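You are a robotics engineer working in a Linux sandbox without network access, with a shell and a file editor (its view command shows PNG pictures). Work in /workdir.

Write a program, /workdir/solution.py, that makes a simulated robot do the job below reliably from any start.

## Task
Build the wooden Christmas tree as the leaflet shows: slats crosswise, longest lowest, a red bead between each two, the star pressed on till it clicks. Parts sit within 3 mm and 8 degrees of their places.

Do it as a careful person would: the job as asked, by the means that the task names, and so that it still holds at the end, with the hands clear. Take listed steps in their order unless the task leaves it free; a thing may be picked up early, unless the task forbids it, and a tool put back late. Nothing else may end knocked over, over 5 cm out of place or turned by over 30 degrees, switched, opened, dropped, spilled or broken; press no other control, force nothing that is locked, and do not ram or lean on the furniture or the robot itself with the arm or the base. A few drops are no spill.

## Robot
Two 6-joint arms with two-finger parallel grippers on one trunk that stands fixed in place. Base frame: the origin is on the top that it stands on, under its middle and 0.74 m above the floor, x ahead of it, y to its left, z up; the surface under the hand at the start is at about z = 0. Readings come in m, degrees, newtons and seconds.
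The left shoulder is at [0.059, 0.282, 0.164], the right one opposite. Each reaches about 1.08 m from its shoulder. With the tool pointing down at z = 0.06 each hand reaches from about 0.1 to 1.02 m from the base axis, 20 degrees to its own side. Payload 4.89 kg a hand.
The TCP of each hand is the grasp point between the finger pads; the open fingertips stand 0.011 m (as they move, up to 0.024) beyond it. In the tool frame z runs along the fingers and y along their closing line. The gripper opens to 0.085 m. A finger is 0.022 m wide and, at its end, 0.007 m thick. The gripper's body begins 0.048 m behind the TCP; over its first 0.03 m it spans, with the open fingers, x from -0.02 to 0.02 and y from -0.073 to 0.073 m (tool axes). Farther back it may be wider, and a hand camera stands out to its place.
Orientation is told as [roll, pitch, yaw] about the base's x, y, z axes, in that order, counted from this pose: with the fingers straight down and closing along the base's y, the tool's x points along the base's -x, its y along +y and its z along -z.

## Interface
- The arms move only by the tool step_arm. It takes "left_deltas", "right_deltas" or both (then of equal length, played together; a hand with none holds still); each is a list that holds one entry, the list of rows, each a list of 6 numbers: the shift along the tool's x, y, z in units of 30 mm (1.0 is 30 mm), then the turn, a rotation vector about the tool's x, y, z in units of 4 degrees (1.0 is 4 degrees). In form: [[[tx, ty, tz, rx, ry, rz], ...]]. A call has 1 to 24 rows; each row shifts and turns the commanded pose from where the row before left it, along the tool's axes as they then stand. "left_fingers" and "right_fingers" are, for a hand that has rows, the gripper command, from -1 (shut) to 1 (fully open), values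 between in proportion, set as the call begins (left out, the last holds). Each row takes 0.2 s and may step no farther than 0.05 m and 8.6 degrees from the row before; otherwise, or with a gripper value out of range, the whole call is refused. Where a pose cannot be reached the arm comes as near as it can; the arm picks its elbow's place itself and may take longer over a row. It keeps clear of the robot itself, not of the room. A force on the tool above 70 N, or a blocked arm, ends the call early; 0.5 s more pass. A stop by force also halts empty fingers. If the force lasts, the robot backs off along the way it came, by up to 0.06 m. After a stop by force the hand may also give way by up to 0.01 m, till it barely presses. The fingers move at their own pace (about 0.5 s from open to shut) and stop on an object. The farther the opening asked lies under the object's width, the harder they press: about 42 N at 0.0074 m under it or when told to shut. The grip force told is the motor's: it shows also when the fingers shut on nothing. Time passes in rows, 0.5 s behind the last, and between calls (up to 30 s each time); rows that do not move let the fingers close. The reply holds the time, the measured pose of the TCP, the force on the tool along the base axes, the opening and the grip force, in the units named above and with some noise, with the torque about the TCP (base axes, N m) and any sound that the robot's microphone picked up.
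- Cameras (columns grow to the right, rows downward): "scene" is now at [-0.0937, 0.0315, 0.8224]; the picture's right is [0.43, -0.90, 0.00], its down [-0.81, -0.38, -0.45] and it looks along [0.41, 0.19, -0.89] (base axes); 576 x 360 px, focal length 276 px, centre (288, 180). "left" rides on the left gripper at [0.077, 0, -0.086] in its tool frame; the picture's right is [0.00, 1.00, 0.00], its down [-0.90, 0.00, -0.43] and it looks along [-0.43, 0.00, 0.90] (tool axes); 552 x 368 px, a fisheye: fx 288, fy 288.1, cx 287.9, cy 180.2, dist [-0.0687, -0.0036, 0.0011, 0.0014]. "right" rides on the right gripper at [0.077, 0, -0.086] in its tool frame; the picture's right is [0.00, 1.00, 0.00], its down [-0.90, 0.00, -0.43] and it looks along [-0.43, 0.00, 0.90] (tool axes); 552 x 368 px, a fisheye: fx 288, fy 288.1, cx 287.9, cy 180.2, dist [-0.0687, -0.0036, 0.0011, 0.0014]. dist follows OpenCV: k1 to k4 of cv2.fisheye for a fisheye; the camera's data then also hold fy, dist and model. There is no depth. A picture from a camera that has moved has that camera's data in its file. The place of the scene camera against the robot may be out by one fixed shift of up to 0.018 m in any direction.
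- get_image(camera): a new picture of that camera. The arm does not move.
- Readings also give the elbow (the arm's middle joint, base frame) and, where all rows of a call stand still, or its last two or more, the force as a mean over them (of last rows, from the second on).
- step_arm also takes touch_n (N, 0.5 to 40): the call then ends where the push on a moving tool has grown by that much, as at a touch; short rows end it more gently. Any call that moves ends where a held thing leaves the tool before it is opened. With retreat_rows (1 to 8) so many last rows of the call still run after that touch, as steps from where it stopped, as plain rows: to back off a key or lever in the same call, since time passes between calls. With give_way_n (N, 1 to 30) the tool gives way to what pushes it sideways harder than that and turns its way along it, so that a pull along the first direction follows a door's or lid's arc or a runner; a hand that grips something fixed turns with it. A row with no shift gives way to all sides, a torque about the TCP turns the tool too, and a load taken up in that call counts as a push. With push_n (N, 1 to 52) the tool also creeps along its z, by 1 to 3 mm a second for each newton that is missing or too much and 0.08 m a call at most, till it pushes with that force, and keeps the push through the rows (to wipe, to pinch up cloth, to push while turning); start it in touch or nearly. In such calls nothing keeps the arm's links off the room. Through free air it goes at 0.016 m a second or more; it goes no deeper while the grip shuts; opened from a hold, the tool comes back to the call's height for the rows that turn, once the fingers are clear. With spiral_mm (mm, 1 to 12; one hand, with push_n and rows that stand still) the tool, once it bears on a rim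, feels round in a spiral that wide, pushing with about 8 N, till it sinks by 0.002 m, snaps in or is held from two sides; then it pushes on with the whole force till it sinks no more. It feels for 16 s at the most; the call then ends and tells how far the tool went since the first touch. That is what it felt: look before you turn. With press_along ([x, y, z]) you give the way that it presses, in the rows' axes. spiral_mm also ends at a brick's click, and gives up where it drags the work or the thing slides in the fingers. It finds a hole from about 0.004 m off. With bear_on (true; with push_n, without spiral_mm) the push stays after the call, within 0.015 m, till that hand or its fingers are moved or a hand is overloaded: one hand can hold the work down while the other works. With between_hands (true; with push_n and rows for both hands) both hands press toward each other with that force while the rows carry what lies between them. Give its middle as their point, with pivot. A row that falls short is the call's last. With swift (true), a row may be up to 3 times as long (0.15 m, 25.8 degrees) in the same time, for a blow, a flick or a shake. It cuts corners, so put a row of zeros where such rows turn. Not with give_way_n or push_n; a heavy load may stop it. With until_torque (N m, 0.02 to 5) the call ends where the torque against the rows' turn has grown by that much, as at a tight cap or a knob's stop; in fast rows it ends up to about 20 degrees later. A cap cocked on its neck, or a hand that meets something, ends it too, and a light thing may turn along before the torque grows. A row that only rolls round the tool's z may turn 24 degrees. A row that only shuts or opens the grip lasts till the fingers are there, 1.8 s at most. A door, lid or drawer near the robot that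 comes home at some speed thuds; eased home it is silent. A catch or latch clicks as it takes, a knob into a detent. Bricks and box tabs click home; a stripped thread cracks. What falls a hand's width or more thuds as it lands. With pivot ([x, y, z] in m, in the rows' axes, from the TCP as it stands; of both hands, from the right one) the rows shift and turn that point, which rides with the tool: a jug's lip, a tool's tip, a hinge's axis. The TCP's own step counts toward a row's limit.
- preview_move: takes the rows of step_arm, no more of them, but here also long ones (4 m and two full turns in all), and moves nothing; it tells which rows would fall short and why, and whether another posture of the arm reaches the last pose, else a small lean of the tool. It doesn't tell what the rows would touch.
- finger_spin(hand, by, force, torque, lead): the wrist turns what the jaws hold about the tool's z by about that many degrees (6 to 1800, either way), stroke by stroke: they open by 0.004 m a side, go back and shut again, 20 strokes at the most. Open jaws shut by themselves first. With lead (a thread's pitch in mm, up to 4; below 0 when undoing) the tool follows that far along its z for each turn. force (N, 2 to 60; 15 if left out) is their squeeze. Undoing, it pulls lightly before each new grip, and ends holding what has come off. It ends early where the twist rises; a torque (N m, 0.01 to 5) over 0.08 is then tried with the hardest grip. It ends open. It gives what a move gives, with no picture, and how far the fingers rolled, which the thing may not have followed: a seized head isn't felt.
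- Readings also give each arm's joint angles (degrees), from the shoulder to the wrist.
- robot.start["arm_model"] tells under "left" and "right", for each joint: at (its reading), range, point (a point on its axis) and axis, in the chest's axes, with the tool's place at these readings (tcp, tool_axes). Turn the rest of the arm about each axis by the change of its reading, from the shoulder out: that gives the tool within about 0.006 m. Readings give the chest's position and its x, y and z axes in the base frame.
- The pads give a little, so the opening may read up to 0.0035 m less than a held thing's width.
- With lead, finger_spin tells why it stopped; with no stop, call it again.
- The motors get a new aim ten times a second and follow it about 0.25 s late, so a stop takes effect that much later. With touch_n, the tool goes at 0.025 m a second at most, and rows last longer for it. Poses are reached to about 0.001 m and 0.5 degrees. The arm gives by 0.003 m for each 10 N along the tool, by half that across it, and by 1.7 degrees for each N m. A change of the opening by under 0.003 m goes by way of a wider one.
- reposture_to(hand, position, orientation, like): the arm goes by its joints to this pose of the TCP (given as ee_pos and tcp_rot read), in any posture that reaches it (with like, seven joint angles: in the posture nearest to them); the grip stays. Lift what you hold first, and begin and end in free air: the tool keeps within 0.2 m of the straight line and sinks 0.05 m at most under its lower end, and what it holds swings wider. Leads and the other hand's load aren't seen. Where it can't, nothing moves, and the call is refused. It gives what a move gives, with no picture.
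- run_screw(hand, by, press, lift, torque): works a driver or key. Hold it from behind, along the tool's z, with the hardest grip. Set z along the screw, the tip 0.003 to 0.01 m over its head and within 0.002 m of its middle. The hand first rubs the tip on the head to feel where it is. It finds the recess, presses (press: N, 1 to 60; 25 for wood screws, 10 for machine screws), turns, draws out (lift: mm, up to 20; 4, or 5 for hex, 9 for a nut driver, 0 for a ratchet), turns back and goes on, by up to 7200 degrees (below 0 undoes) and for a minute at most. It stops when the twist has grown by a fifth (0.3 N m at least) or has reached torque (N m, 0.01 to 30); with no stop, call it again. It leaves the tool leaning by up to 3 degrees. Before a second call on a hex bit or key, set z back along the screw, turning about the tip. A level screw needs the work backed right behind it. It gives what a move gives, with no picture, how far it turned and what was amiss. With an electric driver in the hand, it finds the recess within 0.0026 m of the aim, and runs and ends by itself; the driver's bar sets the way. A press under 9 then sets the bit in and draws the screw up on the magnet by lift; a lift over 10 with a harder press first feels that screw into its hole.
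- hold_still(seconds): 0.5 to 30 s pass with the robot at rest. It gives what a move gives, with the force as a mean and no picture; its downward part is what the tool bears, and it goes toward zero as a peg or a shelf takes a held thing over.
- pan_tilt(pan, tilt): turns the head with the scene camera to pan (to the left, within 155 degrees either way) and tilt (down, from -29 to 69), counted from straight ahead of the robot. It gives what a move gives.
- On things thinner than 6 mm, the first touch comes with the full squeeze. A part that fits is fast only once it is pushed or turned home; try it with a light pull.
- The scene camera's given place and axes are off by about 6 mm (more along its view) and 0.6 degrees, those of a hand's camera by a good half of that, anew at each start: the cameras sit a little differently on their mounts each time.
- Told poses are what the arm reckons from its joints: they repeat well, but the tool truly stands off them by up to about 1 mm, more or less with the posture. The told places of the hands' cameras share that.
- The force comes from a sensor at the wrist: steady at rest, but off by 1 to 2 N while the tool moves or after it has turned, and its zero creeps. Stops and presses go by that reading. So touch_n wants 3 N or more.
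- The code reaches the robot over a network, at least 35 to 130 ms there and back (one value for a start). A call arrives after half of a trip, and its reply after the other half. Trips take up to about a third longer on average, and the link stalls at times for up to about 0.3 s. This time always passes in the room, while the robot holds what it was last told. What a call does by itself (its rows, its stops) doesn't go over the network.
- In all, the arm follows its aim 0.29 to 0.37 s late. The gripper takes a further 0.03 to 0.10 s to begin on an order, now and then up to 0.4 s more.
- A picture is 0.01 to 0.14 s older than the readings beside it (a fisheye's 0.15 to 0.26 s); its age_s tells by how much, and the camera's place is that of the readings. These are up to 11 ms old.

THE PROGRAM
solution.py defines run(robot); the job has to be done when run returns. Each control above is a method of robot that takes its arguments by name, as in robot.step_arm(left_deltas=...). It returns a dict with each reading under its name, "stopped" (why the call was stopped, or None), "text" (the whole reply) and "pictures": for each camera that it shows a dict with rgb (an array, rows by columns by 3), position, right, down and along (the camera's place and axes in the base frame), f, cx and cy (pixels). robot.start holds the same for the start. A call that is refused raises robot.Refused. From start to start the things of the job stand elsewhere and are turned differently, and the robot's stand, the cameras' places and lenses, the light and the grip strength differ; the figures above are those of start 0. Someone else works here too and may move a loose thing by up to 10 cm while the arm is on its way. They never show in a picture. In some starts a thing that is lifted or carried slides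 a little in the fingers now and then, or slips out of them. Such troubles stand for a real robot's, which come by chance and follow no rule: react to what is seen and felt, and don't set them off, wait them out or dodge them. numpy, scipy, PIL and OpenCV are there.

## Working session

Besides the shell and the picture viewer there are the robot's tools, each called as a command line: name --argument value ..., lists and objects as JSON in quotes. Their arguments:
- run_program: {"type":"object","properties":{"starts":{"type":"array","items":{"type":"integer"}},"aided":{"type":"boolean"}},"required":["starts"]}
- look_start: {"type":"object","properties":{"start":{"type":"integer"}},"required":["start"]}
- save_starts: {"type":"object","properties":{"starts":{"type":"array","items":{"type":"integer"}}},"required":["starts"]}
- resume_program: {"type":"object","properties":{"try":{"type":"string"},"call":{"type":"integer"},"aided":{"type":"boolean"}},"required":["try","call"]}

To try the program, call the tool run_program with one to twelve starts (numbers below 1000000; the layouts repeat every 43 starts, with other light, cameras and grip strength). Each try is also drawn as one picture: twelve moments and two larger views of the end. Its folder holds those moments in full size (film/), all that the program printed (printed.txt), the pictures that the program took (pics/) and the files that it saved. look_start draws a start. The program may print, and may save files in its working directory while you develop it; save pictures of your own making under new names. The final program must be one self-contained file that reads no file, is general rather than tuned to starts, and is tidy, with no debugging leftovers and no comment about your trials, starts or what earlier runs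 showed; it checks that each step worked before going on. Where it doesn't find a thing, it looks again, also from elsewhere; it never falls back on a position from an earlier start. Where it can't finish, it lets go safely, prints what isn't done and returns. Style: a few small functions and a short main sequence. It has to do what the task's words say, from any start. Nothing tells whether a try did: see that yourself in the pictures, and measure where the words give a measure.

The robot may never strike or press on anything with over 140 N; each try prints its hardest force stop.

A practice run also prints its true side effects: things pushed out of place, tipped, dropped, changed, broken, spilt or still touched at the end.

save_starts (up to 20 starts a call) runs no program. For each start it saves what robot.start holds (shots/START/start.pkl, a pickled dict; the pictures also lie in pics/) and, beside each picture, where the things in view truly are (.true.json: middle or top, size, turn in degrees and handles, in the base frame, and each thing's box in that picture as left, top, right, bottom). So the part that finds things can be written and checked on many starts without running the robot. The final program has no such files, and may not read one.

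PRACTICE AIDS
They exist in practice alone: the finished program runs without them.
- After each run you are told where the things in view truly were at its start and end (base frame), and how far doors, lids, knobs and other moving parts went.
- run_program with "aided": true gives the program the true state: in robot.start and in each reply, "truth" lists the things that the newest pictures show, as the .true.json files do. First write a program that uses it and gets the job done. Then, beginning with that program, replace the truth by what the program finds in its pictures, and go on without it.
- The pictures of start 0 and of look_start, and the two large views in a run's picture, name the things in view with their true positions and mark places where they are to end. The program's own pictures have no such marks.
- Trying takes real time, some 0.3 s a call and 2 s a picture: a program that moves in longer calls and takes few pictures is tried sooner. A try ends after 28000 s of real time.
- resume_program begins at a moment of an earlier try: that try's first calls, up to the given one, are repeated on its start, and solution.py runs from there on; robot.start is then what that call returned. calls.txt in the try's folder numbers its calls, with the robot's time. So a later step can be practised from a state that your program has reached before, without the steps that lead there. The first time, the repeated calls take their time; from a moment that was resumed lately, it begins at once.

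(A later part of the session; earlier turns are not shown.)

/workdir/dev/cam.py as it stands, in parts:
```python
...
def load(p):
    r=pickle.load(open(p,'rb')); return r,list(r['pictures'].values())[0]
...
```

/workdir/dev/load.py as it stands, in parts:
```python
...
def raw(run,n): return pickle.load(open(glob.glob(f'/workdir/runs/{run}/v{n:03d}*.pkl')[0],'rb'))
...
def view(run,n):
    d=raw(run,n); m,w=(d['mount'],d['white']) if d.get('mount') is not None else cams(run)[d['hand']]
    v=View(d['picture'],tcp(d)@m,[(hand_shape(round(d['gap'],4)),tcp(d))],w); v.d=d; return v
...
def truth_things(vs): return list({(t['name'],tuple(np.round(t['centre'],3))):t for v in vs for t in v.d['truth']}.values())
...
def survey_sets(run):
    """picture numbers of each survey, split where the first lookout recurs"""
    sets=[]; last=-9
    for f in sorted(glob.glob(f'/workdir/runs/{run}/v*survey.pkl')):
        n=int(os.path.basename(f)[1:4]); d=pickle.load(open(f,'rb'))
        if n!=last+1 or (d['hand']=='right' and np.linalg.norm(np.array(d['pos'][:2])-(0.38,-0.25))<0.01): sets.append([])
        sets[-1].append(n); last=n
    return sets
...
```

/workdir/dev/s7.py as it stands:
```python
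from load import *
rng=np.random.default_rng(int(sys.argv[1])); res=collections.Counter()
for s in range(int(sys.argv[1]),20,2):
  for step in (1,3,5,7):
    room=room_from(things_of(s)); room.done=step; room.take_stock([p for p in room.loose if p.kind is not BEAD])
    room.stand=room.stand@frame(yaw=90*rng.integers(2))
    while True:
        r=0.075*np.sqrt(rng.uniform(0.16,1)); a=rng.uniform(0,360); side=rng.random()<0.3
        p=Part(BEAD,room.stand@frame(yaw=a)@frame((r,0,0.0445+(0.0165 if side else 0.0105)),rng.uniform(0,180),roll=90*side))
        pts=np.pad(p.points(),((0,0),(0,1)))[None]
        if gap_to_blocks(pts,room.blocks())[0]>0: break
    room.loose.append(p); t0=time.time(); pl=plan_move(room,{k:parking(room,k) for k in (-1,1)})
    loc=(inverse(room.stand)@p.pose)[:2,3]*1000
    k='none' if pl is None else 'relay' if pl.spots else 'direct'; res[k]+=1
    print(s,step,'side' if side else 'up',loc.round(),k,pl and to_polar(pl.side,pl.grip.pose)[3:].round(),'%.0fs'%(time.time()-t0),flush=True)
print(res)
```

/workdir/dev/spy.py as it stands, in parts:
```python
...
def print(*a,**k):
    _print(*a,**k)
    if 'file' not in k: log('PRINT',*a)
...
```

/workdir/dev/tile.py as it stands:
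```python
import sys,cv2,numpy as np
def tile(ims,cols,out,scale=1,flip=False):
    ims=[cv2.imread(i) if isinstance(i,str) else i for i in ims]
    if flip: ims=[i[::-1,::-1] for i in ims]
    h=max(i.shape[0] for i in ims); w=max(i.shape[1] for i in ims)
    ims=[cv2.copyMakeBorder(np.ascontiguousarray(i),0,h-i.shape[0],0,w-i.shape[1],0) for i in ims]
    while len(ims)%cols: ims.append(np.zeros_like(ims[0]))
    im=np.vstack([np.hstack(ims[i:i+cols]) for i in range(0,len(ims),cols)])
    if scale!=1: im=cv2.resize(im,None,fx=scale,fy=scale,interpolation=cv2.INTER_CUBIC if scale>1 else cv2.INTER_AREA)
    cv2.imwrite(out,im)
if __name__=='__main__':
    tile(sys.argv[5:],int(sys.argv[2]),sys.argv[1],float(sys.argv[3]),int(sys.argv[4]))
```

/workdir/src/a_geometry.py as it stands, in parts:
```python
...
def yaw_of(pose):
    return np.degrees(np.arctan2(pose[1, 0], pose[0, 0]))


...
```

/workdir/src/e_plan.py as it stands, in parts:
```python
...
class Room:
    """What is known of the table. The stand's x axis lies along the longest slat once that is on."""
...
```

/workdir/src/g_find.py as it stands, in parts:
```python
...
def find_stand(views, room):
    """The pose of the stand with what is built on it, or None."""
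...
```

```bash
cd /workdir && cat src/h_work.py
```

```text
# ---------------------------------------------------------------- the work

LOOKOUT_HEIGHT = 0.4
LOOKOUTS = {-1: [(0.38, -0.25, 0, -10), (0.32, -0.1, 0, -10), (0.36, 0.06, 15, -10)],
            1: [(0.42, 0.2, 25, 0), (0.33, 0.26, 15, -10), (0.36, 0.42, 0, -10)]}
MORE_LOOKOUTS = {-1: [(0.55, 0.05, 30, -10), (0.58, -0.3, 0, -10), (0.35, -0.5, -30, -25), (0.25, -0.1, 40, -25)],
                 1: [(0.55, 0.1, -30, -10), (0.25, 0.1, -40, -25), (0.5, 0.6, 0, -20), (0.3, 0.62, 40, -25)]}
MOST_TRIES = 22


def lookouts(side, stand=None, thorough=False):
    """Tool poses for pictures of the table. The thorough ones take in its edges and look under the slats."""
    poses = [tool_pose((x, y, LOOKOUT_HEIGHT), heading, tilt)
             for x, y, heading, tilt in (MORE_LOOKOUTS if thorough else LOOKOUTS)[side]]
    if thorough and stand is not None:
        sides = [(heading, -0.2, 25) for heading in (10, 50, 90)] + [(heading, 0.22, -55) for heading in (-55, -10)]
        poses += [frame(stand[:3, 3], -side * heading) @ tool_pose((out, 0, 0.26), 0, tilt) for heading, out, tilt in sides]
    return poses


class Builder:
    def __init__(self, robot):
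        self.room, self.up_to_date, self.clicked = Room(), False, False
        self.arms = {side: Arm(robot, side) for side in (-1, 1)}

    # -------- getting about

    def space(self, arm, opening=None):
        load = placed(arm.load.balls(), arm.hold) if arm.load else np.zeros((0, 4))
        return Space(arm.side, self.room.blocks(arm.load), self.arms[-arm.side].aim, opening or arm.gap, load)

    def handling(self, arm):
        return Handling(self.room, arm.side, arm.load, arm.opening)

    def travel(self, arm, goal, opening=None):
        way = self.space(arm, opening).route(arm.aim, goal)
        if way is None:
            raise Trouble(f"the {arm.name} arm has no clear way")
        if not arm.move(way, opening):
            raise Trouble(f"the {arm.name} arm was stopped on its way")

    def rise(self):
        for arm in self.arms.values():
            if arm.aim[2, 3] < LOOKOUT_HEIGHT:
                arm.slide(raised(arm.aim, LOOKOUT_HEIGHT - arm.aim[2, 3]), 0.03)

    def park(self, arm):
        """Folds an arm up out of the way. The shoulder does not turn till the stand has been found."""
        known = self.room.stand is not None
        goal = parking(self.room, arm.side) if known else folded(arm.side, to_polar(arm.side, arm.aim)[0])
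        if apart(arm.aim, goal) > 0.01:
            self.travel(arm, goal)

    # -------- looking

    def look_round(self, arm, thorough=False):
        """Pictures from those of the lookouts that the arm can get to."""
        views = []
        self.park(self.arms[-arm.side])
        for goal in lookouts(arm.side, self.room.stand, thorough):
            if self.space(arm).route(arm.aim, goal):
                self.travel(arm, goal)
                if not arm.load and arm.gap < WIDEST_GAP - 0.005:
                    arm.set_fingers(WIDEST_GAP)
                views.append(arm.look())
                if arm.load:
                    views[-1].near.append((arm.load.kind.shape, arm.pose @ arm.hold))
        return views

    def update_stand(self, views):
        stand = find_stand(views, self.room) if views else None
        if stand is not None:
            self.room.stand = stand
        return stand is not None

    def check_seat(self, views):
        """Notes the present step as done if its part has come to sit on the tree."""
        room = self.room
        if STEPS[room.done] is not STAR or self.clicked:
            for seat in (room.seat(room.done, turn) for turn in ((0,) if room.done else (0, 90))):
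                if self.sits(seat, views):
                    return room.add(seat)

    def survey(self):
        """Finds the stand, the leaflet and the loose parts, from more places if something is missing."""
        room, views = self.room, []
        if room.stand is None:
            self.rise()
        for thorough in (False, True):
            for arm in self.arms.values():
                views += self.look_round(arm, thorough)
                stand_seen = self.update_stand(views)
            leaflet = find_leaflet(views)
            room.leaflet = room.leaflet if leaflet is None else leaflet
            around = room.fixtures()
            room.take_stock([part for part in find_parts(views, around) if lies_on_table(part, views, around)])
            if stand_seen and any(kind is STEPS[room.done] for kind in room.missing()):
                self.check_seat(views)
            if stand_seen and room.leaflet is not None and not room.missing():
                break
        if not stand_seen:
            raise Trouble("the stand is not to be seen")
        for part in find_strays(views, room):
            room.lay(part)
        self.up_to_date = True

    def sight_part(self, arm, part):
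        """Looks at a part from close by; tells whether it lies about where it was thought to."""
        view, around = arm.look(), self.room.fixtures() + [other.body() for other in self.room.loose if other is not part]
        seen, found = fit_lying(part, [view], around, (24, 12, 6, 3, 2))
        if found < (0.25 if near(part.pose, seen.pose, 0.004, 5) else 0.55):
            nearby = [other for other in find_parts([view], around, [part.kind.colour]) if other.kind is part.kind]
            if not nearby:
                raise Trouble(f"the {part.kind.name} is not where it was")
            seen = nearby[0]
        before, part.pose = part.pose, seen.pose
        return near(before, part.pose, 0.009, 8)

    def sight_load(self, arm):
        """Measures how the part sits in the fingers; gives the picture."""
        view, kind = arm.look(), arm.load.kind
        hold, found = fit_held(kind, arm.hold, arm.pose, view)
        if found < 0.35:
            raise Trouble(f"the {kind.name} does not sit in the fingers as it should")
        arm.hold = hold
        view.near.append((kind.shape, arm.pose @ hold))
        return view

    def sight_post(self, arm, over):
        """Looks at the post from both sides, past the held part; tells whether it was found."""
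        views, room = [], self.room
        for side in (-1, 1):
            vantages = [aside(over, side * by) for by in SIDE_LOOKS]
            vantages = [pose for pose in vantages if self.space(arm).clearance([pose]) > -0.002] or vantages[:1]
            for vantage in vantages:
                self.travel(arm, vantage)
                views.append(self.sight_load(arm))
                if len(views[-1].outline(POST_HEAD, room.stand, "post", ())[0]) > 45:
                    break
        start = frame((*room.stand[:2, 3], 0), yaw_of(room.stand))
        stand, found = fit(POST_HEAD, ["post"], start, views, (0.005, 0.005, 0.001, 0, 0, 5),
                           [part.body() for part in room.tree()], (20, 10, 5, 3, 2))
        if found > 0.35:
            room.stand = stand
        return found > 0.35

    # -------- handling

    def go_to_part(self, arm, plan):
        """Brings the hand in front of the part; tells whether that still lies as planned."""
        self.park(self.arms[-arm.side])
        self.travel(arm, plan.ready, plan.grip.opening)
        return self.sight_part(arm, plan.part)

    def drag(self, arm, plan):
        """Draws the part along the table under the fingertips."""
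        by, self.up_to_date = (plan.spot - plan.part.pose)[:3, 3] * (1, 1, 0), False
        arm.slide(raised(plan.grip.pose, 0.008), 0.005, touch_n=4)
        if arm.feel(raised(plan.grip.pose, -0.009), 0.002, 4) < 0.016:
            arm.press(6, 20, by)
        arm.slide(arm.aim @ inverse(plan.grip.pose) @ plan.ready)

    def pick_up(self, arm, plan, hold):
        """Takes the part in this hold; tells whether it did, or else has seen it lie elsewhere."""
        part = plan.part
        try:
            if arm.feel(part.pose @ inverse(hold), 0.005, 6) > 0.004:
                raise Trouble(f"something was in the way to the {part.kind.name}")
            if not self.sight_part(arm, part):
                return False
            if apart(arm.pose, part.pose @ inverse(hold)) > 0.0015:
                arm.feel(part.pose @ inverse(hold), 0.002, 6)
            arm.set_fingers(0)
            if not 0.008 < arm.gap < plan.grip.opening - 0.003:
                arm.set_fingers(arm.opening)
                raise Trouble(f"the fingers did not close on the {part.kind.name}")
            arm.load, arm.hold = part, hold
            return True
        finally:
            arm.slide(arm.aim @ inverse(plan.grip.pose) @ plan.ready)

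    def put_down(self, arm, spots=()):
        """Lays the held part on the first of these spots that the hand can get to, or else on some other."""
        part = arm.load
        spots = [*spots, *any_spots(self.room, part, arm.hold)]
        spot, over = next(self.handling(arm).landings(arm.aim, arm.hold, spots, 0), (None, None))
        if spot is None:
            raise Trouble(f"there is no room to put the {part.kind.name} down")
        self.travel(arm, over)
        with contextlib.suppress(Trouble):
            self.sight_load(arm)
        down = spot @ inverse(arm.hold)
        if arm.feel(raised(down, 0.008), 0.005, 6) < 0.004:
            arm.feel(raised(down, -0.005), 0.001, 4)
        landed = shifted(spot, (arm.pose @ arm.hold - spot)[:3, 3] * (1, 1, 0))
        arm.set_fingers(arm.opening)
        part.pose, self.up_to_date = landed, False
        arm.slide(over)

    def lower(self, arm, down):
        """Threads the held slat or bead on the post and down to its seat; tells whether it got there."""
        entered = lifted_to(down, self.room.done, POST_TOP - 0.01)
        if arm.feel(entered, 0.0012, 9) > 0.004:
            arm.press(10, 2, spiral_mm=4)
            if arm.pose[2, 3] > entered[2, 3] + 0.004:
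                return False
        for above, step, force in ((0.005, 0.005, 10), (-0.006, 0.001, 4)):
            drop = down[2, 3] + above - arm.aim[2, 3]
            if drop < 0:
                arm.feel(raised(arm.aim, drop), step, force)
        return arm.pose[2, 3] < down[2, 3] + 0.004

    def click_on(self, arm, down):
        """Sets the star on the peg and presses it home; tells whether it clicked."""
        arm.heard = ""
        if arm.feel(raised(down, -0.002), 0.001, 4) > 0.011:
            arm.press(10, 2, spiral_mm=4)
        for force in (12, 22, 32):
            arm.press(force, 10)
            self.clicked = "snap" in arm.heard or "click" in arm.heard
            if self.clicked:
                break
        return self.clicked

    def sits(self, seat, views):
        """Tells whether the pictures show the part of the present step on this seat."""
        kind = STEPS[self.room.done]
        leeway = (0.002, 0.002, 0.005, 2, 2, 0 if kind is BEAD else 4)
        pose, found = fit(kind.shape, [kind.colour], seat, views, leeway, self.room.fixtures(), judge=np.mean)
        return found > 0.35 and near(seat, pose, 0.005, 8)

    def mount(self, arm, seat):
        """From over the post, brings the held part to its seat and lets go; tells whether it did."""
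        room, part = self.room, arm.load
        down = seat @ inverse(arm.hold)
        over, start = hovering(down, room.done), lifted_to(down, room.done, PEG_TOP + 0.003)
        if self.handling(arm).bare.clearance(line(over, down)) < -0.003:
            return False
        try:
            arm.move(line(arm.aim, over) + line(over, start, 0.006))
            arm.settle(start)
            if not (self.click_on if part.kind is STAR else self.lower)(arm, down):
                return False
            arm.set_fingers(arm.opening)
            if not self.sits(seat, [arm.look()]):
                raise Trouble(f"the {part.kind.name} is not seen on its seat")
            room.loose.remove(part)
            room.add(seat)
            return True
        finally:
            arm.slide(raised(arm.aim, over[2, 3] - arm.aim[2, 3] + 0.04 * (part.kind is STAR)))

    def build_on(self, arm):
        """Puts the held part on the tree."""
        room, part = self.room, arm.load
        for _ in range(3):
            seat = self.handling(arm).seat_from(arm.aim, arm.hold, room.done, -0.002)
            if seat is None:
                break
            on_stand = inverse(room.stand) @ seat
            if not self.sight_post(arm, hovering(seat @ inverse(arm.hold), room.done)):
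                self.update_stand(self.look_round(arm))
            elif self.mount(arm, room.stand @ on_stand):
                return
        raise Trouble(f"the {part.kind.name} did not go on the post")

    def put_back(self):
        for arm in self.arms.values():
            if arm.load:
                self.put_down(arm)

    def next_move(self):
        """Puts the next part on the tree, or at least where it can be taken there from."""
        room, kind = self.room, STEPS[self.room.done]
        plan = plan_move(room, {side: arm.aim for side, arm in self.arms.items()})
        if plan is None:
            raise Trouble(f"the {kind.name} is " + ("not to be seen" if kind in room.missing() else "out of reach"))
        arm, hold = self.arms[plan.side], inverse(plan.grip.pose) @ plan.part.pose
        room.tried.append(plan.grip.pose)
        if self.go_to_part(arm, plan):
            if plan.grip.opening == SHUT:
                self.drag(arm, plan)
            elif self.pick_up(arm, plan, hold):
                if plan.spot is None:
                    self.build_on(arm)
                else:
                    self.put_down(arm, [plan.spot])

    def withdraw(self):
        with contextlib.suppress(Trouble):
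            self.put_back()
        for arm in self.arms.values():
            with contextlib.suppress(Trouble):
                self.park(arm)


def run(robot):
    builder, tries = Builder(robot), collections.Counter()
    while builder.room.done < len(STEPS) and tries[builder.room.done] < MOST_TRIES:
        tries[builder.room.done] += 1
        try:
            if builder.up_to_date:
                builder.next_move()
            else:
                builder.put_back()
                builder.survey()
        except Trouble as trouble:
            print(f"Setback: {trouble}.")
            builder.up_to_date = False
    builder.withdraw()
    missing = [kind.name for kind in STEPS[builder.room.done:]]
    print("Not on the tree: " + ", ".join(missing) + "." if missing else "The tree is built and the star has clicked on.")
```

```bash
cd /workdir && cat dev/t4.py dev/ed.py dev/why.sh dev/spy.py dev/drop.py dev/load.py; ls dev runs
```

```text
import sys,pickle,time; sys.path.insert(0,'/workdir/dev')
exec(open('/workdir/dev/load.py').read())
def synth(s):
    room=room_from(things_of(s%20))
    if s<20: return room
    rng=np.random.default_rng(s); base=np.array([0.06,0.42])
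    def jit(p,a,b): return frame(p[:3,3]+np.r_[rng.normal(0,a,2),0],yaw_of(p)+rng.normal(0,b))
    for k in range(100):
        st=jit(room.stand,0.025,45)
        if np.linalg.norm(st[:2,3]-base)>0.21 and min(gap_to_blocks(placed(p.balls(),p.pose[None]),[Block(st,(0,0,0.04),0.085)])[0] for p in room.loose)>0.02: room.stand=st; break
    for p in room.loose*2:
        for k in range(30):
            q=jit(p.pose,0.018,12); b=placed(p.balls(),q[None])
            if gap_to_blocks(b,room.blocks(p))[0]>0.02 and np.linalg.norm(q[:2,3]-base)>0.135 and gap_to_blocks(b,[Block(frame((*base,0)),(0,0,1),0.1)])[0]>0: p.pose=q; break
    return room
def step_once(room,step):
    starts={k:parking(room,k) for k in(1,-1)}; pre=''
    for k in range(4):
        plan=plan_move(room,starts)
        if not plan: break
        h=inverse(plan.part.pose)@plan.grip.pose; tilt=round(-to_polar(1,plan.grip.pose)[4])
        if plan.spot is not None: pre+='%s%s%d>'%('D'*(plan.grip.opening==SHUT),'lr'[plan.side<0],tilt); plan.part.pose=plan.spot; continue
        room.add(Handling(room,plan.side,plan.part,plan.grip.opening).seat_from(plan.ready,inverse(h),step,0)); room.loose.remove(plan.part)
        return pre+'%s%d/%d'%('LR'[plan.side<0],tilt,round(1000*np.hypot(*h[:2,3])))
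    ps=[p for p in room.loose if p.kind is STEPS[step]]; room.done+=1
    if ps: room.loose.remove(ps[0]); return pre+'***%s%d st%s'%(ps[0].pose[:2,3],yaw_of(ps[0].pose),room.stand[:2,3])
    return '?'
if __name__=='__main__':
  for s in map(int,sys.argv[1:]):
    room=synth(s); t=time.time()
    print(s,' '.join('%-8s'%step_once(room,step) for step in range(10)),'%.1fs'%(time.time()-t),flush=True)
def sub(p,*pairs):
    s=open(p).read()
    for a,b in pairs:
        assert s.count(a)==1,(p,a,s.count(a))
        s=s.replace(a,b)
    open(p,'w').write(s)
def cut(p,a,b,new):
    s=open(p).read(); i=s.index(a); j=s.index(b,i) if b else len(s); open(p,'w').write(s[:i]+new+s[j:])
A,B,C,D,P,F,G,H=[__import__('glob').glob('/workdir/src/%s_*.py'%c)[0] for c in 'abcdefgh']
#!/bin/bash
# usage: why.sh run-prefix
for d in /workdir/runs/$1_start*; do echo "=== $(basename $d) $(grep -E '^  #[0-9]+ [0-9]+s' $d/log.txt | tail -1 | awk '{print $1,$2}')  drops $(grep -c '^DROP' $d/log.txt) slips $(grep -c 'slipped' $d/log.txt)"; grep -E "^PRINT" $d/log.txt | grep -v slipped | cut -c7-110 | uniq -c; done


import pickle, sys, time as _time
np.set_printoptions(suppress=True, precision=1, linewidth=250)
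LOG=open('log.txt','w')
def log(*a): print(*a,file=LOG,flush=True)
MM=np.array([1000]*3+[1]*3)
def _chain(n=2):
    f=sys._getframe(n); out=[]
    while f and f.f_code.co_name not in('run','_run'):
        if f.f_code.co_name not in('move','slide','look','wrapper','next_move','feel','<listcomp>'): out.append(f.f_code.co_name)
        f=f.f_back
    return out
class Spy:
    def __init__(s, r): s.r=r; s.start=r.start; s.n=0; s.calls=0; s.read=r.start; s.Refused=r.Refused; s.truth=None; s.seen={}
    def step_arm(s, **k):
        h='left' if 'left_deltas' in k else 'right'; s.calls+=1
        try: r=s.r.step_arm(**k)
        except s.r.Refused as e: log('REFUSED',e); raise
        s.read=r
        extra={a:b for a,b in r.items() if not a.startswith(('left','right','chest','head','text','truth','time','stopped','pictures'))}
        st=(r['stopped'] or '').replace('the force on the tool changed by as much as was asked; the commanded pose','TOUCH').replace('stopped in row','')[:150]
        log('  #%d %.0fs %s %s n=%d %s p%s r%s F%s g%.1f %s %s'%(s.calls,r['time'],h[0],_chain()[0],len(k[h+'_deltas'][0]),' '.join('%s=%.2g'%(a.split('_')[-1] if 'fing' in a else a,b) for a,b in k.items() if isinstance(b,(int,float))),np.array(r[h+'_ee_pos'])*1000,np.round(r[h+'_tcp_rot']).astype(int),np.array(r[h+'_ft_force']),1000*r[h+'_finger_gap'],st,extra or ''))
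        if 'push_n' in k: log('     TEXT',' | '.join(l for l in r['text'].split('\n') if not l.startswith(('left','right','chest','head','time')))[:400])
        return r
    def get_image(s, camera):
        r=s.r.get_image(camera=camera); s.n+=1; s.calls+=1; s.truth=r.get('truth'); tag=_chain()[0].replace('look_round','survey'); arm=[a for a in B.arms.values() if a.name==camera][0]
        pickle.dump(dict(picture=r['pictures'][camera],truth=s.truth,hand=camera,pos=s.read[camera+'_ee_pos'],rot=s.read[camera+'_tcp_rot'],gap=s.read[camera+'_finger_gap'],tag=tag,
            mount=arm.mount,white=arm.white,hold=arm.hold,load=arm.load and arm.load.kind.name,stand=B.room.stand,leaflet=B.room.leaflet,done=B.room.done,loose=[(p.kind.name,p.pose) for p in B.room.loose]),open('v%03d_%d_%s.pkl'%(s.n,B.room.done,tag),'wb'))
        if tag=='survey': s.seen.update({(t['name'],tuple(np.round(t['centre'],2))):t for t in s.truth or []})
        log('  #%d picture v%03d %s'%(s.calls,s.n,tag))
        return r
def _err(name,pose):
    c=[t for t in SPY.truth or [] if t['name'].replace('green ','').replace('red spacer ','').replace('gold ','').replace('log tree ','')==name]
    if not c: return ''
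    t=min(c,key=lambda t:np.linalg.norm(np.array(t['centre'])-pose[:3,3])); e=(pose[:3,3]-t['centre'])*1000; per=90 if name=='stand' else 180
    return 'ERR %s yaw %.1f tilt %.1f/%s'%(e[:2] if name=='stand' else e,0 if name=='bead' else (yaw_of(pose)-t['yaw']+per/2)%per-per/2,np.degrees(np.arccos(min(abs(pose[2,2]),1))),t['tilt'])
_fit=fit
def fit(shape,colours,pose,views,*a,**k):
    p,q=_fit(shape,colours,pose,views,*a,**k); c=_chain()
    if c[0] in('calibrate','sight_post','sits'): log('     FIT',c[0],between(pose,p)*MM,'q%.2f'%q,_err('stand',p) if c[0]=='sight_post' else _err(STEPS[min(B.room.done,9)].name,p) if c[0]=='sits' else '')
    return p,q
_fl=fit_lying
def fit_lying(part,*a):
    p,q=_fl(part,*a)
    if 'sight_part' in _chain(): log('     FIT lying',part.kind.name,between(part.pose,p.pose)*MM,'q%.2f'%q,_err(part.kind.name,p.pose))
    return p,q
_fh=fit_held
def fit_held(kind,hold,tool,view):
    p,q=_fh(kind,hold,tool,view); log('     FIT held',between(hold,p)*MM,'q%.2f'%q,_err(kind.name,tool@p)); return p,q
_sv=Builder.survey
def _survey(s):
    t=_time.process_time(); _sv(s); r=s.room
    log('SURVEY %.0fs stand'%(_time.process_time()-t),r.stand[:2,3]*1000,round(yaw_of(r.stand)),'leaflet',r.leaflet is not None and r.leaflet[:2,3]*1000,'; '.join('%s %s %d%s'%(p.kind.name,(p.pose[:3,3]*1000).round(),yaw_of(p.pose),'' if p.upright() else ' FALLEN') for p in r.loose))
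    if r.done: log('TRUTH','; '.join('%s %s y%d t%d'%(t['name'].replace('green ','').replace('red spacer ',''),(np.array(t['centre'])*1000).round(),t['yaw'],t['tilt']) for t in SPY.seen.values() if np.linalg.norm(np.array(t['centre'][:2])-r.stand[:2,3])>0.006 and 'leaflet' not in t['name']))
    SPY.seen={}
Builder.survey=_survey
_fe=Builder.go_to_part
def _fetch(s,arm,plan):
    log('STEP',s.room.done,plan.part.kind.name,arm.name,'RELAY %s'%(plan.spot[:2,3]*1000) if plan.spot is not None else '','open %.0f'%(1000*plan.grip.opening),'polar',to_polar(plan.side,plan.grip.pose)*[1,1000,1000,1,1,1],'grip',(inverse(plan.part.pose)@plan.grip.pose)[:3,3]*1000); return _fe(s,arm,plan)
Builder.go_to_part=_fetch
_lo=Builder.lower
def _lower(s,arm,down):
    r=_lo(s,arm,down); log('     LOWERED',r,(arm.pose-down)[:3,3]*1000); return r
Builder.lower=_lower
_bi=Builder.__init__
def _init(s,r):
    global B; B=s; _bi(s,r)
Builder.__init__=_init
_print=print
def print(*a,**k):
    _print(*a,**k)
    if 'file' not in k: log('PRINT',*a)
_run=run
def run(robot):
    global SPY; SPY=Spy(robot); _run(SPY)

DROP_P,DROP_T=0.55,(1.5,7.5)
_rng=None; _step=Spy.step_arm; _dropped=set(); _due=[None]
def _step_arm(s,**k):
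    global _rng
    if _rng is None: _rng=np.random.default_rng(int(abs(s.start['left_ee_pos'][0])*1e4)+int(s.start['pictures']['left']['rgb'].sum()))
    h='left' if 'left_deltas' in k else 'right'; arm=[a for a in B.arms.values() if a.name==h][0]
    if not arm.load: _due[0]=None; s.t0=None; return _step(s,**k)
    if s.t0 is None:
        s.t0=s.read['time']
        if B.room.done not in _dropped:
            _dropped.add(B.room.done)
            if _rng.random()<(1 if B.room.done==9 else DROP_P): _due[0]=s.t0+_rng.uniform(*DROP_T)
    rows=k[h+'_deltas'][0]
    if _due[0] is None or 'touch_n' in k or 'push_n' in k or s.read['time']+0.2*len(rows)+0.5<_due[0]: return _step(s,**k)
    n=int(np.clip((_due[0]-s.read['time'])/0.2,1,len(rows))); _due[0]=None
    _step(s,**{h+'_deltas':[rows[:n]]}); log('DROP',arm.load.kind.name,(np.array(s.read[h+'_ee_pos'])*1000).round())
    _step(s,**{h+'_deltas':[[[0]*6]*2],h+'_fingers':float(np.clip(2*(arm.gap+0.012)/0.085-1,-1,1))})
    r=dict(_step(s,**{h+'_deltas':[[[0]*6]*2]})); r['stopped']='the held thing left the tool'
    return r
Spy.step_arm=_step_arm
import sys,glob,pickle,time,os; sys.path.insert(0,'/workdir/dev')
for f in sorted(glob.glob('/workdir/src/[a-y]_*.py'))+['/workdir/dev/world.py','/workdir/dev/dbg.py']: exec(compile(open(f).read(),f,'exec'))
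from tile import tile
np.set_printoptions(suppress=True,precision=2,linewidth=200)
KINDS={k.name:k for k in STEPS}
def raw(run,n): return pickle.load(open(glob.glob(f'/workdir/runs/{run}/v{n:03d}*.pkl')[0],'rb'))
def tcp(d): return frame(d['pos'],*d['rot'][::-1])@DOWN
def calib(pics,gap,white):
    hs=moved(hand_shape(round(gap,4)),inverse(CAMERA_MOUNT))
    T,q=fit(hs,['pad'],np.eye(4),[View(p,np.eye(4),[],white) for p in pics],[.002]*3+[.3]*3,reaches=(20,10,5,3,2))
    return CAMERA_MOUNT@inverse(T)
_c={}
def cams(run):
    if run not in _c:
        ds=[pickle.load(open(f,'rb')) for f in sorted(glob.glob(f'/workdir/runs/{run}/v*survey.pkl'))[:6]]; r={}
        for h in('left','right'):
            P=[d for d in ds if d['hand']==h]
            if P[-1].get('mount') is not None: r[h]=(P[-1]['mount'],P[-1]['white']); continue
            w=np.median(P[0]['picture']['rgb'][30:220,120:440].reshape(-1,3),axis=0); r[h]=(calib([p['picture'] for p in P[:2]],P[0]['gap'],w),w)
        _c[run]=r
    return _c[run]
def view(run,n):
    d=raw(run,n); m,w=(d['mount'],d['white']) if d.get('mount') is not None else cams(run)[d['hand']]
    v=View(d['picture'],tcp(d)@m,[(hand_shape(round(d['gap'],4)),tcp(d))],w); v.d=d; return v
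def surveys(run,first=1,count=6): return [view(run,n) for n in range(first,first+count) if glob.glob(f'/workdir/runs/{run}/v{n:03d}*survey.pkl')]
def room_of(v):
    r=Room(); d=v.d; r.stand=d.get('stand'); r.leaflet=d.get('leaflet'); r.done=d.get('done',0); r.loose=[Part(KINDS[n],p) for n,p in d.get('loose',[])]; return r
def truth_things(vs): return list({(t['name'],tuple(np.round(t['centre'],3))):t for v in vs for t in v.d['truth']}.values())
def truth_room(vs): return room_from(truth_things(vs))
def picture(v): return v.d['picture']['rgb'][:,:,::-1]
RUNS=[f'007_start{s}' for s in [0,2,3,4,5,6,7,8,9,10,11,12]]+['006_start1']
def survey_sets(run):
    """picture numbers of each survey, split where the first lookout recurs"""
    sets=[]; last=-9
    for f in sorted(glob.glob(f'/workdir/runs/{run}/v*survey.pkl')):
        n=int(os.path.basename(f)[1:4]); d=pickle.load(open(f,'rb'))
        if n!=last+1 or (d['hand']=='right' and np.linalg.norm(np.array(d['pos'][:2])-(0.38,-0.25))<0.01): sets.append([])
        sets[-1].append(n); last=n
    return sets
def loose_truth(vs,stand):
    T={}
    for t in truth_things(vs):
        if t['name'] in NAMES and np.linalg.norm(np.array(t['centre'][:2])-stand[:2,3])>0.008:
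            k=[q for q in T if q[0]==t['name'] and np.linalg.norm(np.array(q[1])-t['centre'])<0.01]
            T[k[0] if k else (t['name'],tuple(t['centre']))]=t
    return list(T.values())
dev:
a.png
aided1.py
b.png
build.sh
c.png
cam.py
collect.py
dbg.py
drop.py
ed.py
kin.py
lib0.py
load.py
m1.py
m2.py
m3.py
m4.py
m5.py
p1.py
p2.py
p3.py
p4.py
p5.py
p6.py
p7.py
p8.py
plan.txt
s1.py
s2.py
s3.py
s4.py
s5.py
s6.py
s7.py
s8.py
s9.py
sets.pkl
short.sh
show.py
spy.py
t1.py
t2.py
t3.py
t4.py
t5.py
t6.py
t7.py
tab.py
tile.py
tile0.png
tile1.png
why.py
why.sh
world.py
x_wreath.py

runs:
002_start1
003_start1
004_start1
005_start1
006_start1
007_start0
007_start10
007_start11
007_start12
007_start2
007_start3
007_start4
007_start5
007_start6
007_start7
007_start8
007_start9
008_start3
008_start5
009_start0
009_start1
009_start11
009_start12
009_start14
009_start15
009_start16
009_start18
009_start2
009_start4
009_start6
009_start7
010_start0
011_start0
011_start11
011_start13
011_start16
011_start17
011_start19
011_start3
011_start4
011_start8
011_start9
012_start0
012_start10
012_start13
012_start15
012_start17
012_start18
012_start19
012_start3
012_start5
012_start7
012_start8
012_start9
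013_start0
013_start10
013_start13
013_start15
013_start17
013_start19
013_start3
013_start7
013_start8
013_start9
014_start19
```

```bash
cd /workdir && export OMP_NUM_THREADS=1 && sed -i "s/'D'\*(plan.grip.opening==SHUT)/'D'*bool(plan.grip.opening==SHUT)/; s/'lr'\[plan.side<0\]/'lr'[int(plan.side<0)]/" dev/t4.py && sed -i 's/pl\.spots/pl.spot/g' dev/s6.py dev/s7.py && (python dev/t4.py 33 35 37 39 & python dev/t4.py 40 41 42 43; wait); grep -n "STEP\|PRINT\|SURVEY\|TRUTH" runs/013_start13/log.txt | tail -30 | cut -c1-260
```

```text
33 R40/10   R40/11   L-45/10  R40/11   l25>L20/22 R30/11   L20/10   R20/11   R20/10   L0/0     2.5s
35 L30/22   R40/11   l30>R40/10 R40/11   L10/34   R30/11   L20/10   R20/11   R20/10   L0/0     3.0s
40 R40/10   R40/11   l-55>R30/22 R40/11   R46/22   R30/11   R20/10   R20/11   L0/10    L0/0     6.1s
37 L30/22   L40/11   L30/22   L40/11   L20/22   R30/11   L20/10   L20/11   R20/10   R0/0     1.9s
41 R46/10   R40/11   L30/22   R40/11   L20/22   R30/11   R20/10   R20/11   L20/10   L0/0     1.8s
39 L30/22   R40/11   L30/22   R40/11   L20/22   R30/11   L20/10   R20/11   R20/10   R15/0    1.9s
42 L30/22   R40/11   L-45/10  R40/11   l-45>L30/22 R30/11   L20/10   R20/11   L20/10   L0/0     35.3s
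43 L30/22   L40/11   L46/10   L40/11   L20/22   R30/11   L10/10   R20/11   R20/10   R0/0     2.1s
21:SURVEY 7s stand [279.7 271.2] 31 leaflet [534.7 464. ] bead [195. 115.  10.] 0; shortest slat [ 453. -185.    6.] 63; bead [354.  90.  10.] 0; middle slat [372. 546.   6.] 80; bead [257.  58.  10.] 0; bead [339.  -0.  10.] 0; long slat [273. 504.   6.] 84; 
22:STEP 0 longest slat left  open 47 polar [  4.2 385.3  73.2  88.3 -30.    0. ] grip [-22.    0.   21.1]
40:PRINT Setback: the longest slat slipped out of the fingers.
58:SURVEY 6s stand [278.9 271.6] 31 leaflet [530.7 461.7] bead [197. 115.  10.] 0; bead [353.  90.  10.] 0; bead [257.  58.  10.] 0; shortest slat [ 453. -185.    6.] 64; bead [341.   0.  10.] 0; star [422. -38.  40.] 92; middle slat [371. 545.   6.] 80; longe
59:STEP 0 longest slat right RELAY [ 280. -350.] open 60 polar [ 52.8 690.9  33.4  -7.8 -45.   -0. ] grip [-103.1   10.7   19.8]
71:PRINT Setback: the longest slat slipped out of the fingers.
88:SURVEY 7s stand [277.1 271.6] 54 leaflet [538.3 466. ] bead [257.  59.  10.] 0; bead [195. 115.  10.] 0; shortest slat [ 453. -184.    6.] 63; bead [353.  90.  10.] 0; bead [340.   0.  10.] 0; longest slat [519. 446.   6.] 81; middle slat [372. 546.   6.] 8
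89:STEP 0 longest slat right RELAY [ 280. -350.] open 60 polar [ 53.3 703.2  33.4  -8.3 -45.   -0. ] grip [-103.4   10.6   19.8]
101:PRINT Setback: the longest slat slipped out of the fingers.
118:SURVEY 7s stand [279.8 271.3] 30 leaflet [542.5 466.7] shortest slat [ 453. -185.    6.] 63; bead [195. 115.  10.] 0; bead [354.  90.  10.] 0; bead [257.  58.  10.] 0; middle slat [372. 546.   6.] 80; bead [342.   1.  10.] 0; long slat [273. 504.   6.] 84;
119:STEP 0 longest slat right RELAY [ 280. -350.] open 60 polar [ 54.3 723.5  33.4  -9.3 -45.   -0. ] grip [-103.7   10.3   19.8]
132:PRINT Setback: the longest slat slipped out of the fingers.
150:SURVEY 7s stand [278.4 271.2] 51 leaflet [541.8 465.1] bead [257.  59.  10.] 0; bead [196. 115.  10.] 0; bead [340.   0.  10.] 0; bead [352.  90.  10.] 0; shortest slat [ 453. -184.    6.] 63; middle slat [372. 545.   6.] 80; long slat [273. 504.   6.] 84;
151:STEP 0 longest slat right RELAY [ 280. -350.] open 60 polar [ 54.7 736.9  33.4  -9.7 -45.   -0. ] grip [-104.7    9.1   19.8]
165:PRINT Setback: the longest slat slipped out of the fingers.
183:SURVEY 7s stand [277.3 271.1] 56 leaflet [544.1 466.8] bead [257.  58.  10.] 0; bead [354.  90.  10.] 0; bead [195. 114.  10.] 0; shortest slat [ 453. -185.    6.] 63; middle slat [372. 546.   6.] 80; bead [342.   1.  10.] 0; long slat [273. 504.   6.] 84;
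184:STEP 0 longest slat right RELAY [ 280. -350.] open 60 polar [ 55.6 756.9  33.4 -10.6 -45.   -0. ] grip [-104.9    8.8   19.8]
198:PRINT Setback: the fingers did not close on the longest slat.
215:SURVEY 7s stand [279.5 271.1] 25 leaflet [549.1 469.7] bead [354.  90.  10.] 0; bead [257.  58.  10.] 0; shortest slat [ 453. -185.    6.] 63; bead [340.   0.  10.] 0; middle slat [372. 546.   6.] 80; bead [195. 115.  10.] 0; long slat [273. 504.   6.] 84;
216:STEP 0 longest slat left RELAY [ 280. -350.] open 70 polar [ 14.  270.8  33.4  16.  -45.    0. ] grip [-97.1  14.4  19.8]
228:PRINT Setback: the longest slat slipped out of the fingers.
231:PRINT Not on the tree: longest slat, bead, long slat, bead, middle slat, bead, short slat, bead, shortest slat, star.
```

```bash
cd /workdir && for d in runs/009_* runs/013_* runs/012_*; do echo "$(basename $d): $(grep -m1 'FIT sight_post' $d/log.txt | cut -c20-140)"; done
```

```text
009_start0:  [ 1.5 -1.2  0.2  0.   0.  -1.1] q0.83 ERR [0.5 0.2] yaw -0.2 tilt 0.0/0
009_start1:  [-2.1 -1.  -0.3  0.   0.  -1.9] q0.89 ERR [-0.6 -0.4] yaw 1.5 tilt 0.0/0
009_start11:  [ 0.6 -0.6 -0.3  0.   0.   0.5] q0.74 ERR [0.5 0.5] yaw 1.4 tilt 0.0/0
009_start12:  [-0.6 -1.  -0.6  0.   0.   2.6] q0.83 ERR [ 1.  -0.1] yaw -3.4 tilt 0.0/0
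009_start14:  [-1.6 -0.  -0.6  0.   0.  -0.5] q0.79 ERR [ 0.1 -0.2] yaw -4.0 tilt 0.0/0
009_start15:  [-0.1 -1.6 -0.4  0.   0.  -0.4] q0.85 ERR [0.2 0.3] yaw 1.5 tilt 0.0/0
009_start16:  [-1.3 -1.1 -0.2  0.   0.   1.9] q0.82 ERR [ 0.8 -0.2] yaw -0.6 tilt 0.0/0
009_start18:  [ 1.4 -0.5 -0.7  0.   0.   4.2] q0.86 ERR [-0.7 -0.5] yaw -2.6 tilt 0.0/0
009_start2:  [ 0.4  1.1 -0.   0.   0.   3.3] q0.80 ERR [ 0. -0.] yaw 1.6 tilt 0.0/0
009_start4:  [ 0.2 -0.4 -0.   0.   0.   0.8] q0.82 ERR [ 0.1 -0.7] yaw 1.6 tilt 0.0/0
009_start6:  [-0.7 -0.5 -0.3  0.   0.  -5.3] q0.75 ERR [-0.6  0.3] yaw 2.8 tilt 0.0/0
009_start7:  [-2.7  0.4 -0.1  0.   0.  -0. ] q0.68 ERR [-0.2  0.1] yaw -1.4 tilt 0.0/0
013_start0:  [ 1.2  1.7 -0.8  0.   0.  -0.8] q0.67 ERR [ 0.2 -0.2] yaw -0.6 tilt 0.0/0
013_start10:  [ 0.8  0.9 -0.5  0.   0.  -0.4] q0.81 ERR [0.6 0. ] yaw 0.9 tilt 0.0/0
013_start13: 
013_start15:  [ 1.4 -0.7 -0.2  0.   0.  -0.3] q0.86 ERR [0.1 0.2] yaw 1.5 tilt 0.0/0
013_start17:  [-0.7  0.5 -0.5  0.   0.   0.6] q0.86 ERR [-0.4 -0.2] yaw 1.0 tilt 0.0/0
013_start19:  [ 0.4  1.  -0.   0.   0.  -1.2] q0.83 ERR [-0.9 -0.2] yaw 4.0 tilt 0.0/0
013_start3:  [ 1.7 -0.4 -0.4  0.   0.   3.5] q0.88 ERR [ 0.5 -0. ] yaw -0.8 tilt 0.0/0
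013_start7:  [-0.4 -3.4  0.2  0.   0.  -2. ] q0.77 ERR [-0.  -0.2] yaw -1.4 tilt 0.0/0
013_start8:  [ 0.8 -2.   0.4  0.   0.  -4.9] q0.90 ERR [ 1.  -0.1] yaw 0.2 tilt 0.0/0
013_start9:  [-0.9 -0.8 -0.8  0.   0.   3.2] q0.69 ERR [0.6 0.2] yaw -9.7 tilt 0.0/0
012_start0:  [ 1.5 -1.1 -0.   0.   0.  -1.9] q0.83 ERR [0.7 0.3] yaw -0.6 tilt 0.0/0
012_start10:  [ 0.7 -0.2 -0.4  0.   0.   1.4] q0.81 ERR [ 0.3 -0.3] yaw 0.5 tilt 0.0/0
012_start13: 
012_start15:  [ 0.8 -1.7 -0.5  0.   0.  -3. ] q0.78 ERR [0.4 0.8] yaw 1.1 tilt 0.0/0
012_start17: 
012_start18:  [ 0.5 -1.  -0.6  0.   0.   3.6] q0.84 ERR [-1.  -0.5] yaw -2.5 tilt 0.0/0
012_start19:  [0.3 0.2 0.5 0.  0.  0.5] q0.87 ERR [-1.5 -0.2] yaw 2.6 tilt 0.0/0
012_start3:  [ 1.9 -0.5 -0.3  0.   0.   3.1] q0.88 ERR [0.4 0. ] yaw -0.6 tilt 0.0/0
012_start5:  [0.1 0.6 0.5 0.  0.  1.7] q0.82 ERR [-0.  -0.1] yaw -0.5 tilt 0.0/0
012_start7:  [-2.2  0.1 -0.2  0.   0.  -1.1] q0.84 ERR [0.2 0.1] yaw -0.1 tilt 0.0/0
012_start8: 
012_start9: 
```

```bash
cd /workdir && cat dev/world.py dev/dbg.py | head -80; sed -n 1,60p runs/013_start13/log.txt | cut -c1-220
```

```text
import json
NAMES={'longest green slat':SLATS[0],'long green slat':SLATS[1],'middle green slat':SLATS[2],'short green slat':SLATS[3],'shortest green slat':SLATS[4],'red spacer bead':BEAD,'gold star':STAR}
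def leaflet_from_truth(t):
    return frame((*t['centre'][:2],0),t['yaw'])@frame((0,-0.0965,0),roll=60)
def room_from(things):
    room=Room()
    for t in things:
        if t['name'] in NAMES:
            k=NAMES[t['name']]; room.loose.append(Part(k,frame((*t['centre'][:2],k.half[2]),t['yaw'])))
        elif 'stand' in t['name']: room.stand=frame((*t['centre'][:2],0),t['yaw'])
        elif 'leaflet' in t['name']: room.leaflet=leaflet_from_truth(t)
    return room
def things_of(s):
    T={}
    for c in ['scene','left','right']:
        for t in json.load(open(f'/workdir/shots/{s}/pics/000_{c}.true.json'))['things']: T[(t['name'],tuple(t['centre']))]=t
    return list(T.values())
def draw(view,shape,colours,pose,around=(),scale=2,crop=None,reach=2):
    im=np.uint8(np.clip(view.rgb[:,:,::-1]*190,0,255)); im=cv2.resize(im,None,fx=scale,fy=scale,interpolation=cv2.INTER_CUBIC); allp=[]
    for c in colours:
        P,N=view.outline(shape,pose,c,around); px=view.project(apply(pose,P)); o=view.border(px,N,c,reach); allp.append(px)
        for p,k in zip(px,o):
            cv2.circle(im,tuple(np.int32(((p+0.5)*scale-0.5)*16)),12,(255,255,0) if abs(k)<1.2 else (255,0,255),-1,cv2.LINE_AA,4)
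    if crop:
        allp=np.vstack(allp)
        c=np.int32((allp.min(0)+allp.max(0))/2*scale) if len(allp) else np.array(im.shape[1::-1])//2
        im=cv2.getRectSubPix(im,crop,(float(c[0]),float(c[1])))
    return im
MOUNT0=np.eye(4); MOUNT0[:3,:3]=Rotation.from_matrix(np.array([[0,1,0],[-0.9037,0,-0.4282],[-0.4282,0,0.9037]]).T).as_matrix(); MOUNT0[:3,3]=[0.0766,0,-0.0866]
def told(p):
    T=np.eye(4); T[:3,:3]=Rotation.from_matrix(np.array([p['right'],p['down'],p['along']]).T).as_matrix(); T[:3,3]=p['position']; return T
  #1 2s r _step_arm n=5  p[474.   -1.1 399.9] r[0 0 0] F[-0.2  0.5 -0.5] g85.1  
  #2 3s l _step_arm n=3  p[519.7 480.6 399.9] r[0 0 0] F[-0.2  0.3 -0.6] g85.1  
  #3 8s l _step_arm n=20  p[488.2 467.2 772.7] r[  0 -60  24] F[-0.1 -2.2  0.3] g85.1  
  #4 12s r _step_arm n=18  p[ 380.8 -249.9  400.1] r[ 0 10  0] F[-0.1  0.8  0. ] g85.1  
  #5 picture v001 survey
     FIT calibrate [ 0.8 -0.3 -3.8 -0.  -0.  -0.2] q0.91 
  #6 15s r _step_arm n=9  p[ 319.8 -100.   400.1] r[ 0 10  0] F[-0.4 -0.1 -0.3] g85.1  
  #7 picture v002 survey
  #8 18s r _step_arm n=10  p[359.7  60.4 400.6] r[ 0 10 15] F[ 0.   0.7 -0.5] g85.1  
  #9 picture v003 survey
  #10 24s r _step_arm n=24  p[ 488.2 -186.5  599. ] r[  0 -34   6] F[-0.6  0.6 -1.1] g85.1  
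  #11 28s r _step_arm n=14  p[ 470.4 -286.3  772.7] r[  0 -60   0] F[-0.7  0.  -0.7] g85.1  
  #12 33s l _step_arm n=24  p[448.4 263.4 447.3] r[  0 -10  25] F[0.3 1.1 2.2] g85.1  
  #13 35s l _step_arm n=5  p[420.6 200.2 400.3] r[ 0  0 25] F[1.6 1.2 1.6] g85.1  
  #14 picture v004 survey
     FIT calibrate [ 0.1  0.7  1.2 -0.   0.   0. ] q0.77 
  #15 38s l _step_arm n=8  p[329.6 259.9 399.2] r[ 0 10 15] F[2.1 1.  1.2] g85.1  
  #16 picture v005 survey
  #17 40s l _step_arm n=9  p[360.3 420.  399.8] r[ 0 10  0] F[0.7 0.6 0.6] g85.1  
  #18 picture v006 survey
SURVEY 7s stand [279.7 271.2] 31 leaflet [534.7 464. ] bead [195. 115.  10.] 0; shortest slat [ 453. -185.    6.] 63; bead [354.  90.  10.] 0; middle slat [372. 546.   6.] 80; bead [257.  58.  10.] 0; bead [339.  -0.  10
STEP 0 longest slat left  open 47 polar [  4.2 385.3  73.2  88.3 -30.    0. ] grip [-22.    0.   21.1]
  #19 52s l _step_arm n=24 fingers=0.11 p[476.4 383.8 169.4] r[  0 -22  74] F[3.5 0.4 5.6] g47.4  
  #20 54s l _step_arm n=6 fingers=0.11 p[451.1 380.3 122.8] r[  0 -30  92] F[4.1 0.4 6.7] g47.4  
  #21 picture v007 sight_part
     FIT lying longest slat [ 0.8  1.4  0.   0.   0.  -0.1] q0.97 ERR [ 0.4  1.  -0.5] yaw 0.4 tilt 0.0/0
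  #22 60s l _step_arm n=23 touch_n=6 p[446.4 435.2  27.8] r[  0 -30  92] F[-0.2  0.1  0.2] g47.4  
  #23 picture v008 sight_part
     FIT lying longest slat [-0.6  0.1  0.   0.   0.   0. ] q0.90 ERR [ 0.3  0.4 -0.5] yaw 0.4 tilt 0.0/0
  #24 61s l _step_arm n=3 fingers=-1 p[446.4 435.2  27.7] r[  0 -30  92] F[-0.3  0.   0.8] g35.9  
  #25 64s l _step_arm n=8  p[448.8 379.9 122.4] r[  0 -30  92] F[-0.2  0.3 -0.7] g35.9  
  #26 66s l _step_arm n=11  p[334.  278.7 277.8] r[  0 -30 121] F[0.6 0.8 1.4] g35.9  
  #27 picture v009 sight_load
     FIT held [ 0.8  0.1 -0.3  0.  -0.3  0. ] q0.90 ERR [-0.9  1.1  0.4] yaw 0.1 tilt 0.2/0
  #28 68s l _step_arm n=5  p[301.1 254.6 320.2] r[  0 -30 121] F[1.  0.9 1.1] g35.9  
DROP longest slat [301. 255. 320.]
  #29 70s l _step_arm n=2 fingers=0.13 p[301.2 254.6 320.4] r[  0 -30 121] F[0.8 1.  1.7] g48.5  {'heard': 'thud'}
  #30 71s l _step_arm n=2  p[301.2 254.6 320.4] r[  0 -30 121] F[1.  1.2 1.8] g48.5  
  #31 72s l _step_arm n=3 fingers=0.11 p[301.2 254.6 320.3] r[  0 -30 121] F[0.6 1.2 1.8] g47.4  
PRINT Setback: the longest slat slipped out of the fingers.
  #32 78s l _step_arm n=24  p[461.  354.4 667.1] r[  0 -53  27] F[-3.8 -2.7 -5.2] g47.4  
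  #33 80s l _step_arm n=7  p[469.2 285.2 772.9] r[  0 -60   0] F[-4.9 -2.5 -7.7] g47.4  
  #34 85s r _step_arm n=20  p[ 379.9 -249.6  400.1] r[ 0 10  0] F[0.1 0.4 0.2] g85.1  
  #35 picture v010 survey
  #36 88s r _step_arm n=9  p[320.1 -99.7 400.5] r[ 0 10  0] F[0.6 0.3 0. ] g85.1  
  #37 picture v011 survey
  #38 91s r _step_arm n=10  p[359.6  60.9 399.4] r[ 0 10 15] F[-0.2  0.4 -0.3] g85.1  
  #39 picture v012 survey
  #40 97s r _step_arm n=24  p[ 487.6 -180.8  592.5] r[  0 -33   6] F[-1.1  0.  -1.3] g85.1  
  #41 101s r _step_arm n=15  p[ 469.5 -286.   772.1] r[  0 -60   0] F[-0.6  0.  -1.5] g85.1  
  #42 106s l _step_arm n=23  p[420.3 199.8 400.4] r[ 0  0 25] F[-2.5  1.  -4.8] g47.4  
  #43 108s l _step_arm n=3 fingers=1 p[420.4 199.9 400.3] r[ 0  0 25] F[-2.9  1.3 -4.7] g85.1  
  #44 picture v013 survey
  #45 110s l _step_arm n=8  p[330.  260.7 399.9] r[ 0 10 15] F[-2.5  1.2 -5.9] g85.1  
  #46 picture v014 survey
  #47 113s l _step_arm n=9  p[360.7 419.8 399.3] r[ 0 10  0] F[-3.4  0.6 -6.8] g85.1  
  #48 picture v015 survey
SURVEY 6s stand [278.9 271.6] 31 leaflet [530.7 461.7] bead [197. 115.  10.] 0; bead [353.  90.  10.] 0; bead [257.  58.  10.] 0; shortest slat [ 453. -185.    6.] 64; bead [341.   0.  10.] 0; star [422. -38.  40.] 92; m
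STEP 0 longest slat right RELAY [ 280. -350.] open 60 polar [ 52.8 690.9  33.4  -7.8 -45.   -0. ] grip [-103.1   10.7   19.8]
  #49 124s l _step_arm n=23  p[470.2 284.9 773.4] r[  0 -60   0] F[-4.9 -3.1 -8.5] g85.1  
```

```bash
cd /workdir && export OMP_NUM_THREADS=1 && cat > dev/u1.py <<'EOF'
import sys; sys.path.insert(0,'/workdir/dev')
exec(open('/workdir/dev/load.py').read())
runs=sorted(os.path.basename(d) for d in glob.glob('/workdir/runs/0*') if os.path.basename(d)[:3] in('009','011','012','013'))[int(sys.argv[1])::2]
for run in runs:
    out=[]
    for st in survey_sets(run):
        if raw(run,st[0])['done']: break
        vs=[view(run,n) for n in st[:6]]
        T=[t for t in truth_things(vs) if 'stand' in t['name']]
        if not T: continue
        s=find_stand(vs,Room())
        out.append('None' if s is None else '%.0f'%((yaw_of(s)-T[0]['yaw']+45)%90-45))
    print(run,' '.join(out),flush=True)
EOF
(python dev/u1.py 0 > /tmp/o0 & python dev/u1.py 1 > /tmp/o1; wait); cat /tmp/o0 /tmp/o1 | sort | column -c 200
```

```text
bash: column: command not found
```

```bash
cat /tmp/o0 /tmp/o1 | sort | paste -sd'|' | fold -w 220
```

```text
009_start0 0|009_start1 3|009_start11 1|009_start12 -7|009_start14 -5|009_start15 0|009_start16 -5|009_start18 -6|009_start2 -2|009_start4 1|009_start6 -3|009_start7 -1|011_start0 |011_start11 |011_start13 |011_start16 |
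011_start17 |011_start19 |011_start3 |011_start4 |011_start8 |011_start9 |012_start0 -1|012_start10 -1|012_start13 25 -4 8 0 29 20 21|012_start15 4|012_start17 5 1 3 1 1 -5 -2|012_start18 -7|012_start19 -4 1 7|012_start3
 -3|012_start5 -1 -2|012_start7 0 1 0|012_start8 11 4 -9 6 -11 -6|012_start9 -5 -9 -12 -7|013_start0 0|013_start10 1|013_start13 2 2 25 1 22 27 -4|013_start15 2|013_start17 2 1|013_start19 -12 5|013_start3 -4|013_start7 
0 1|013_start8 10 5|013_start9 -9 -13
```

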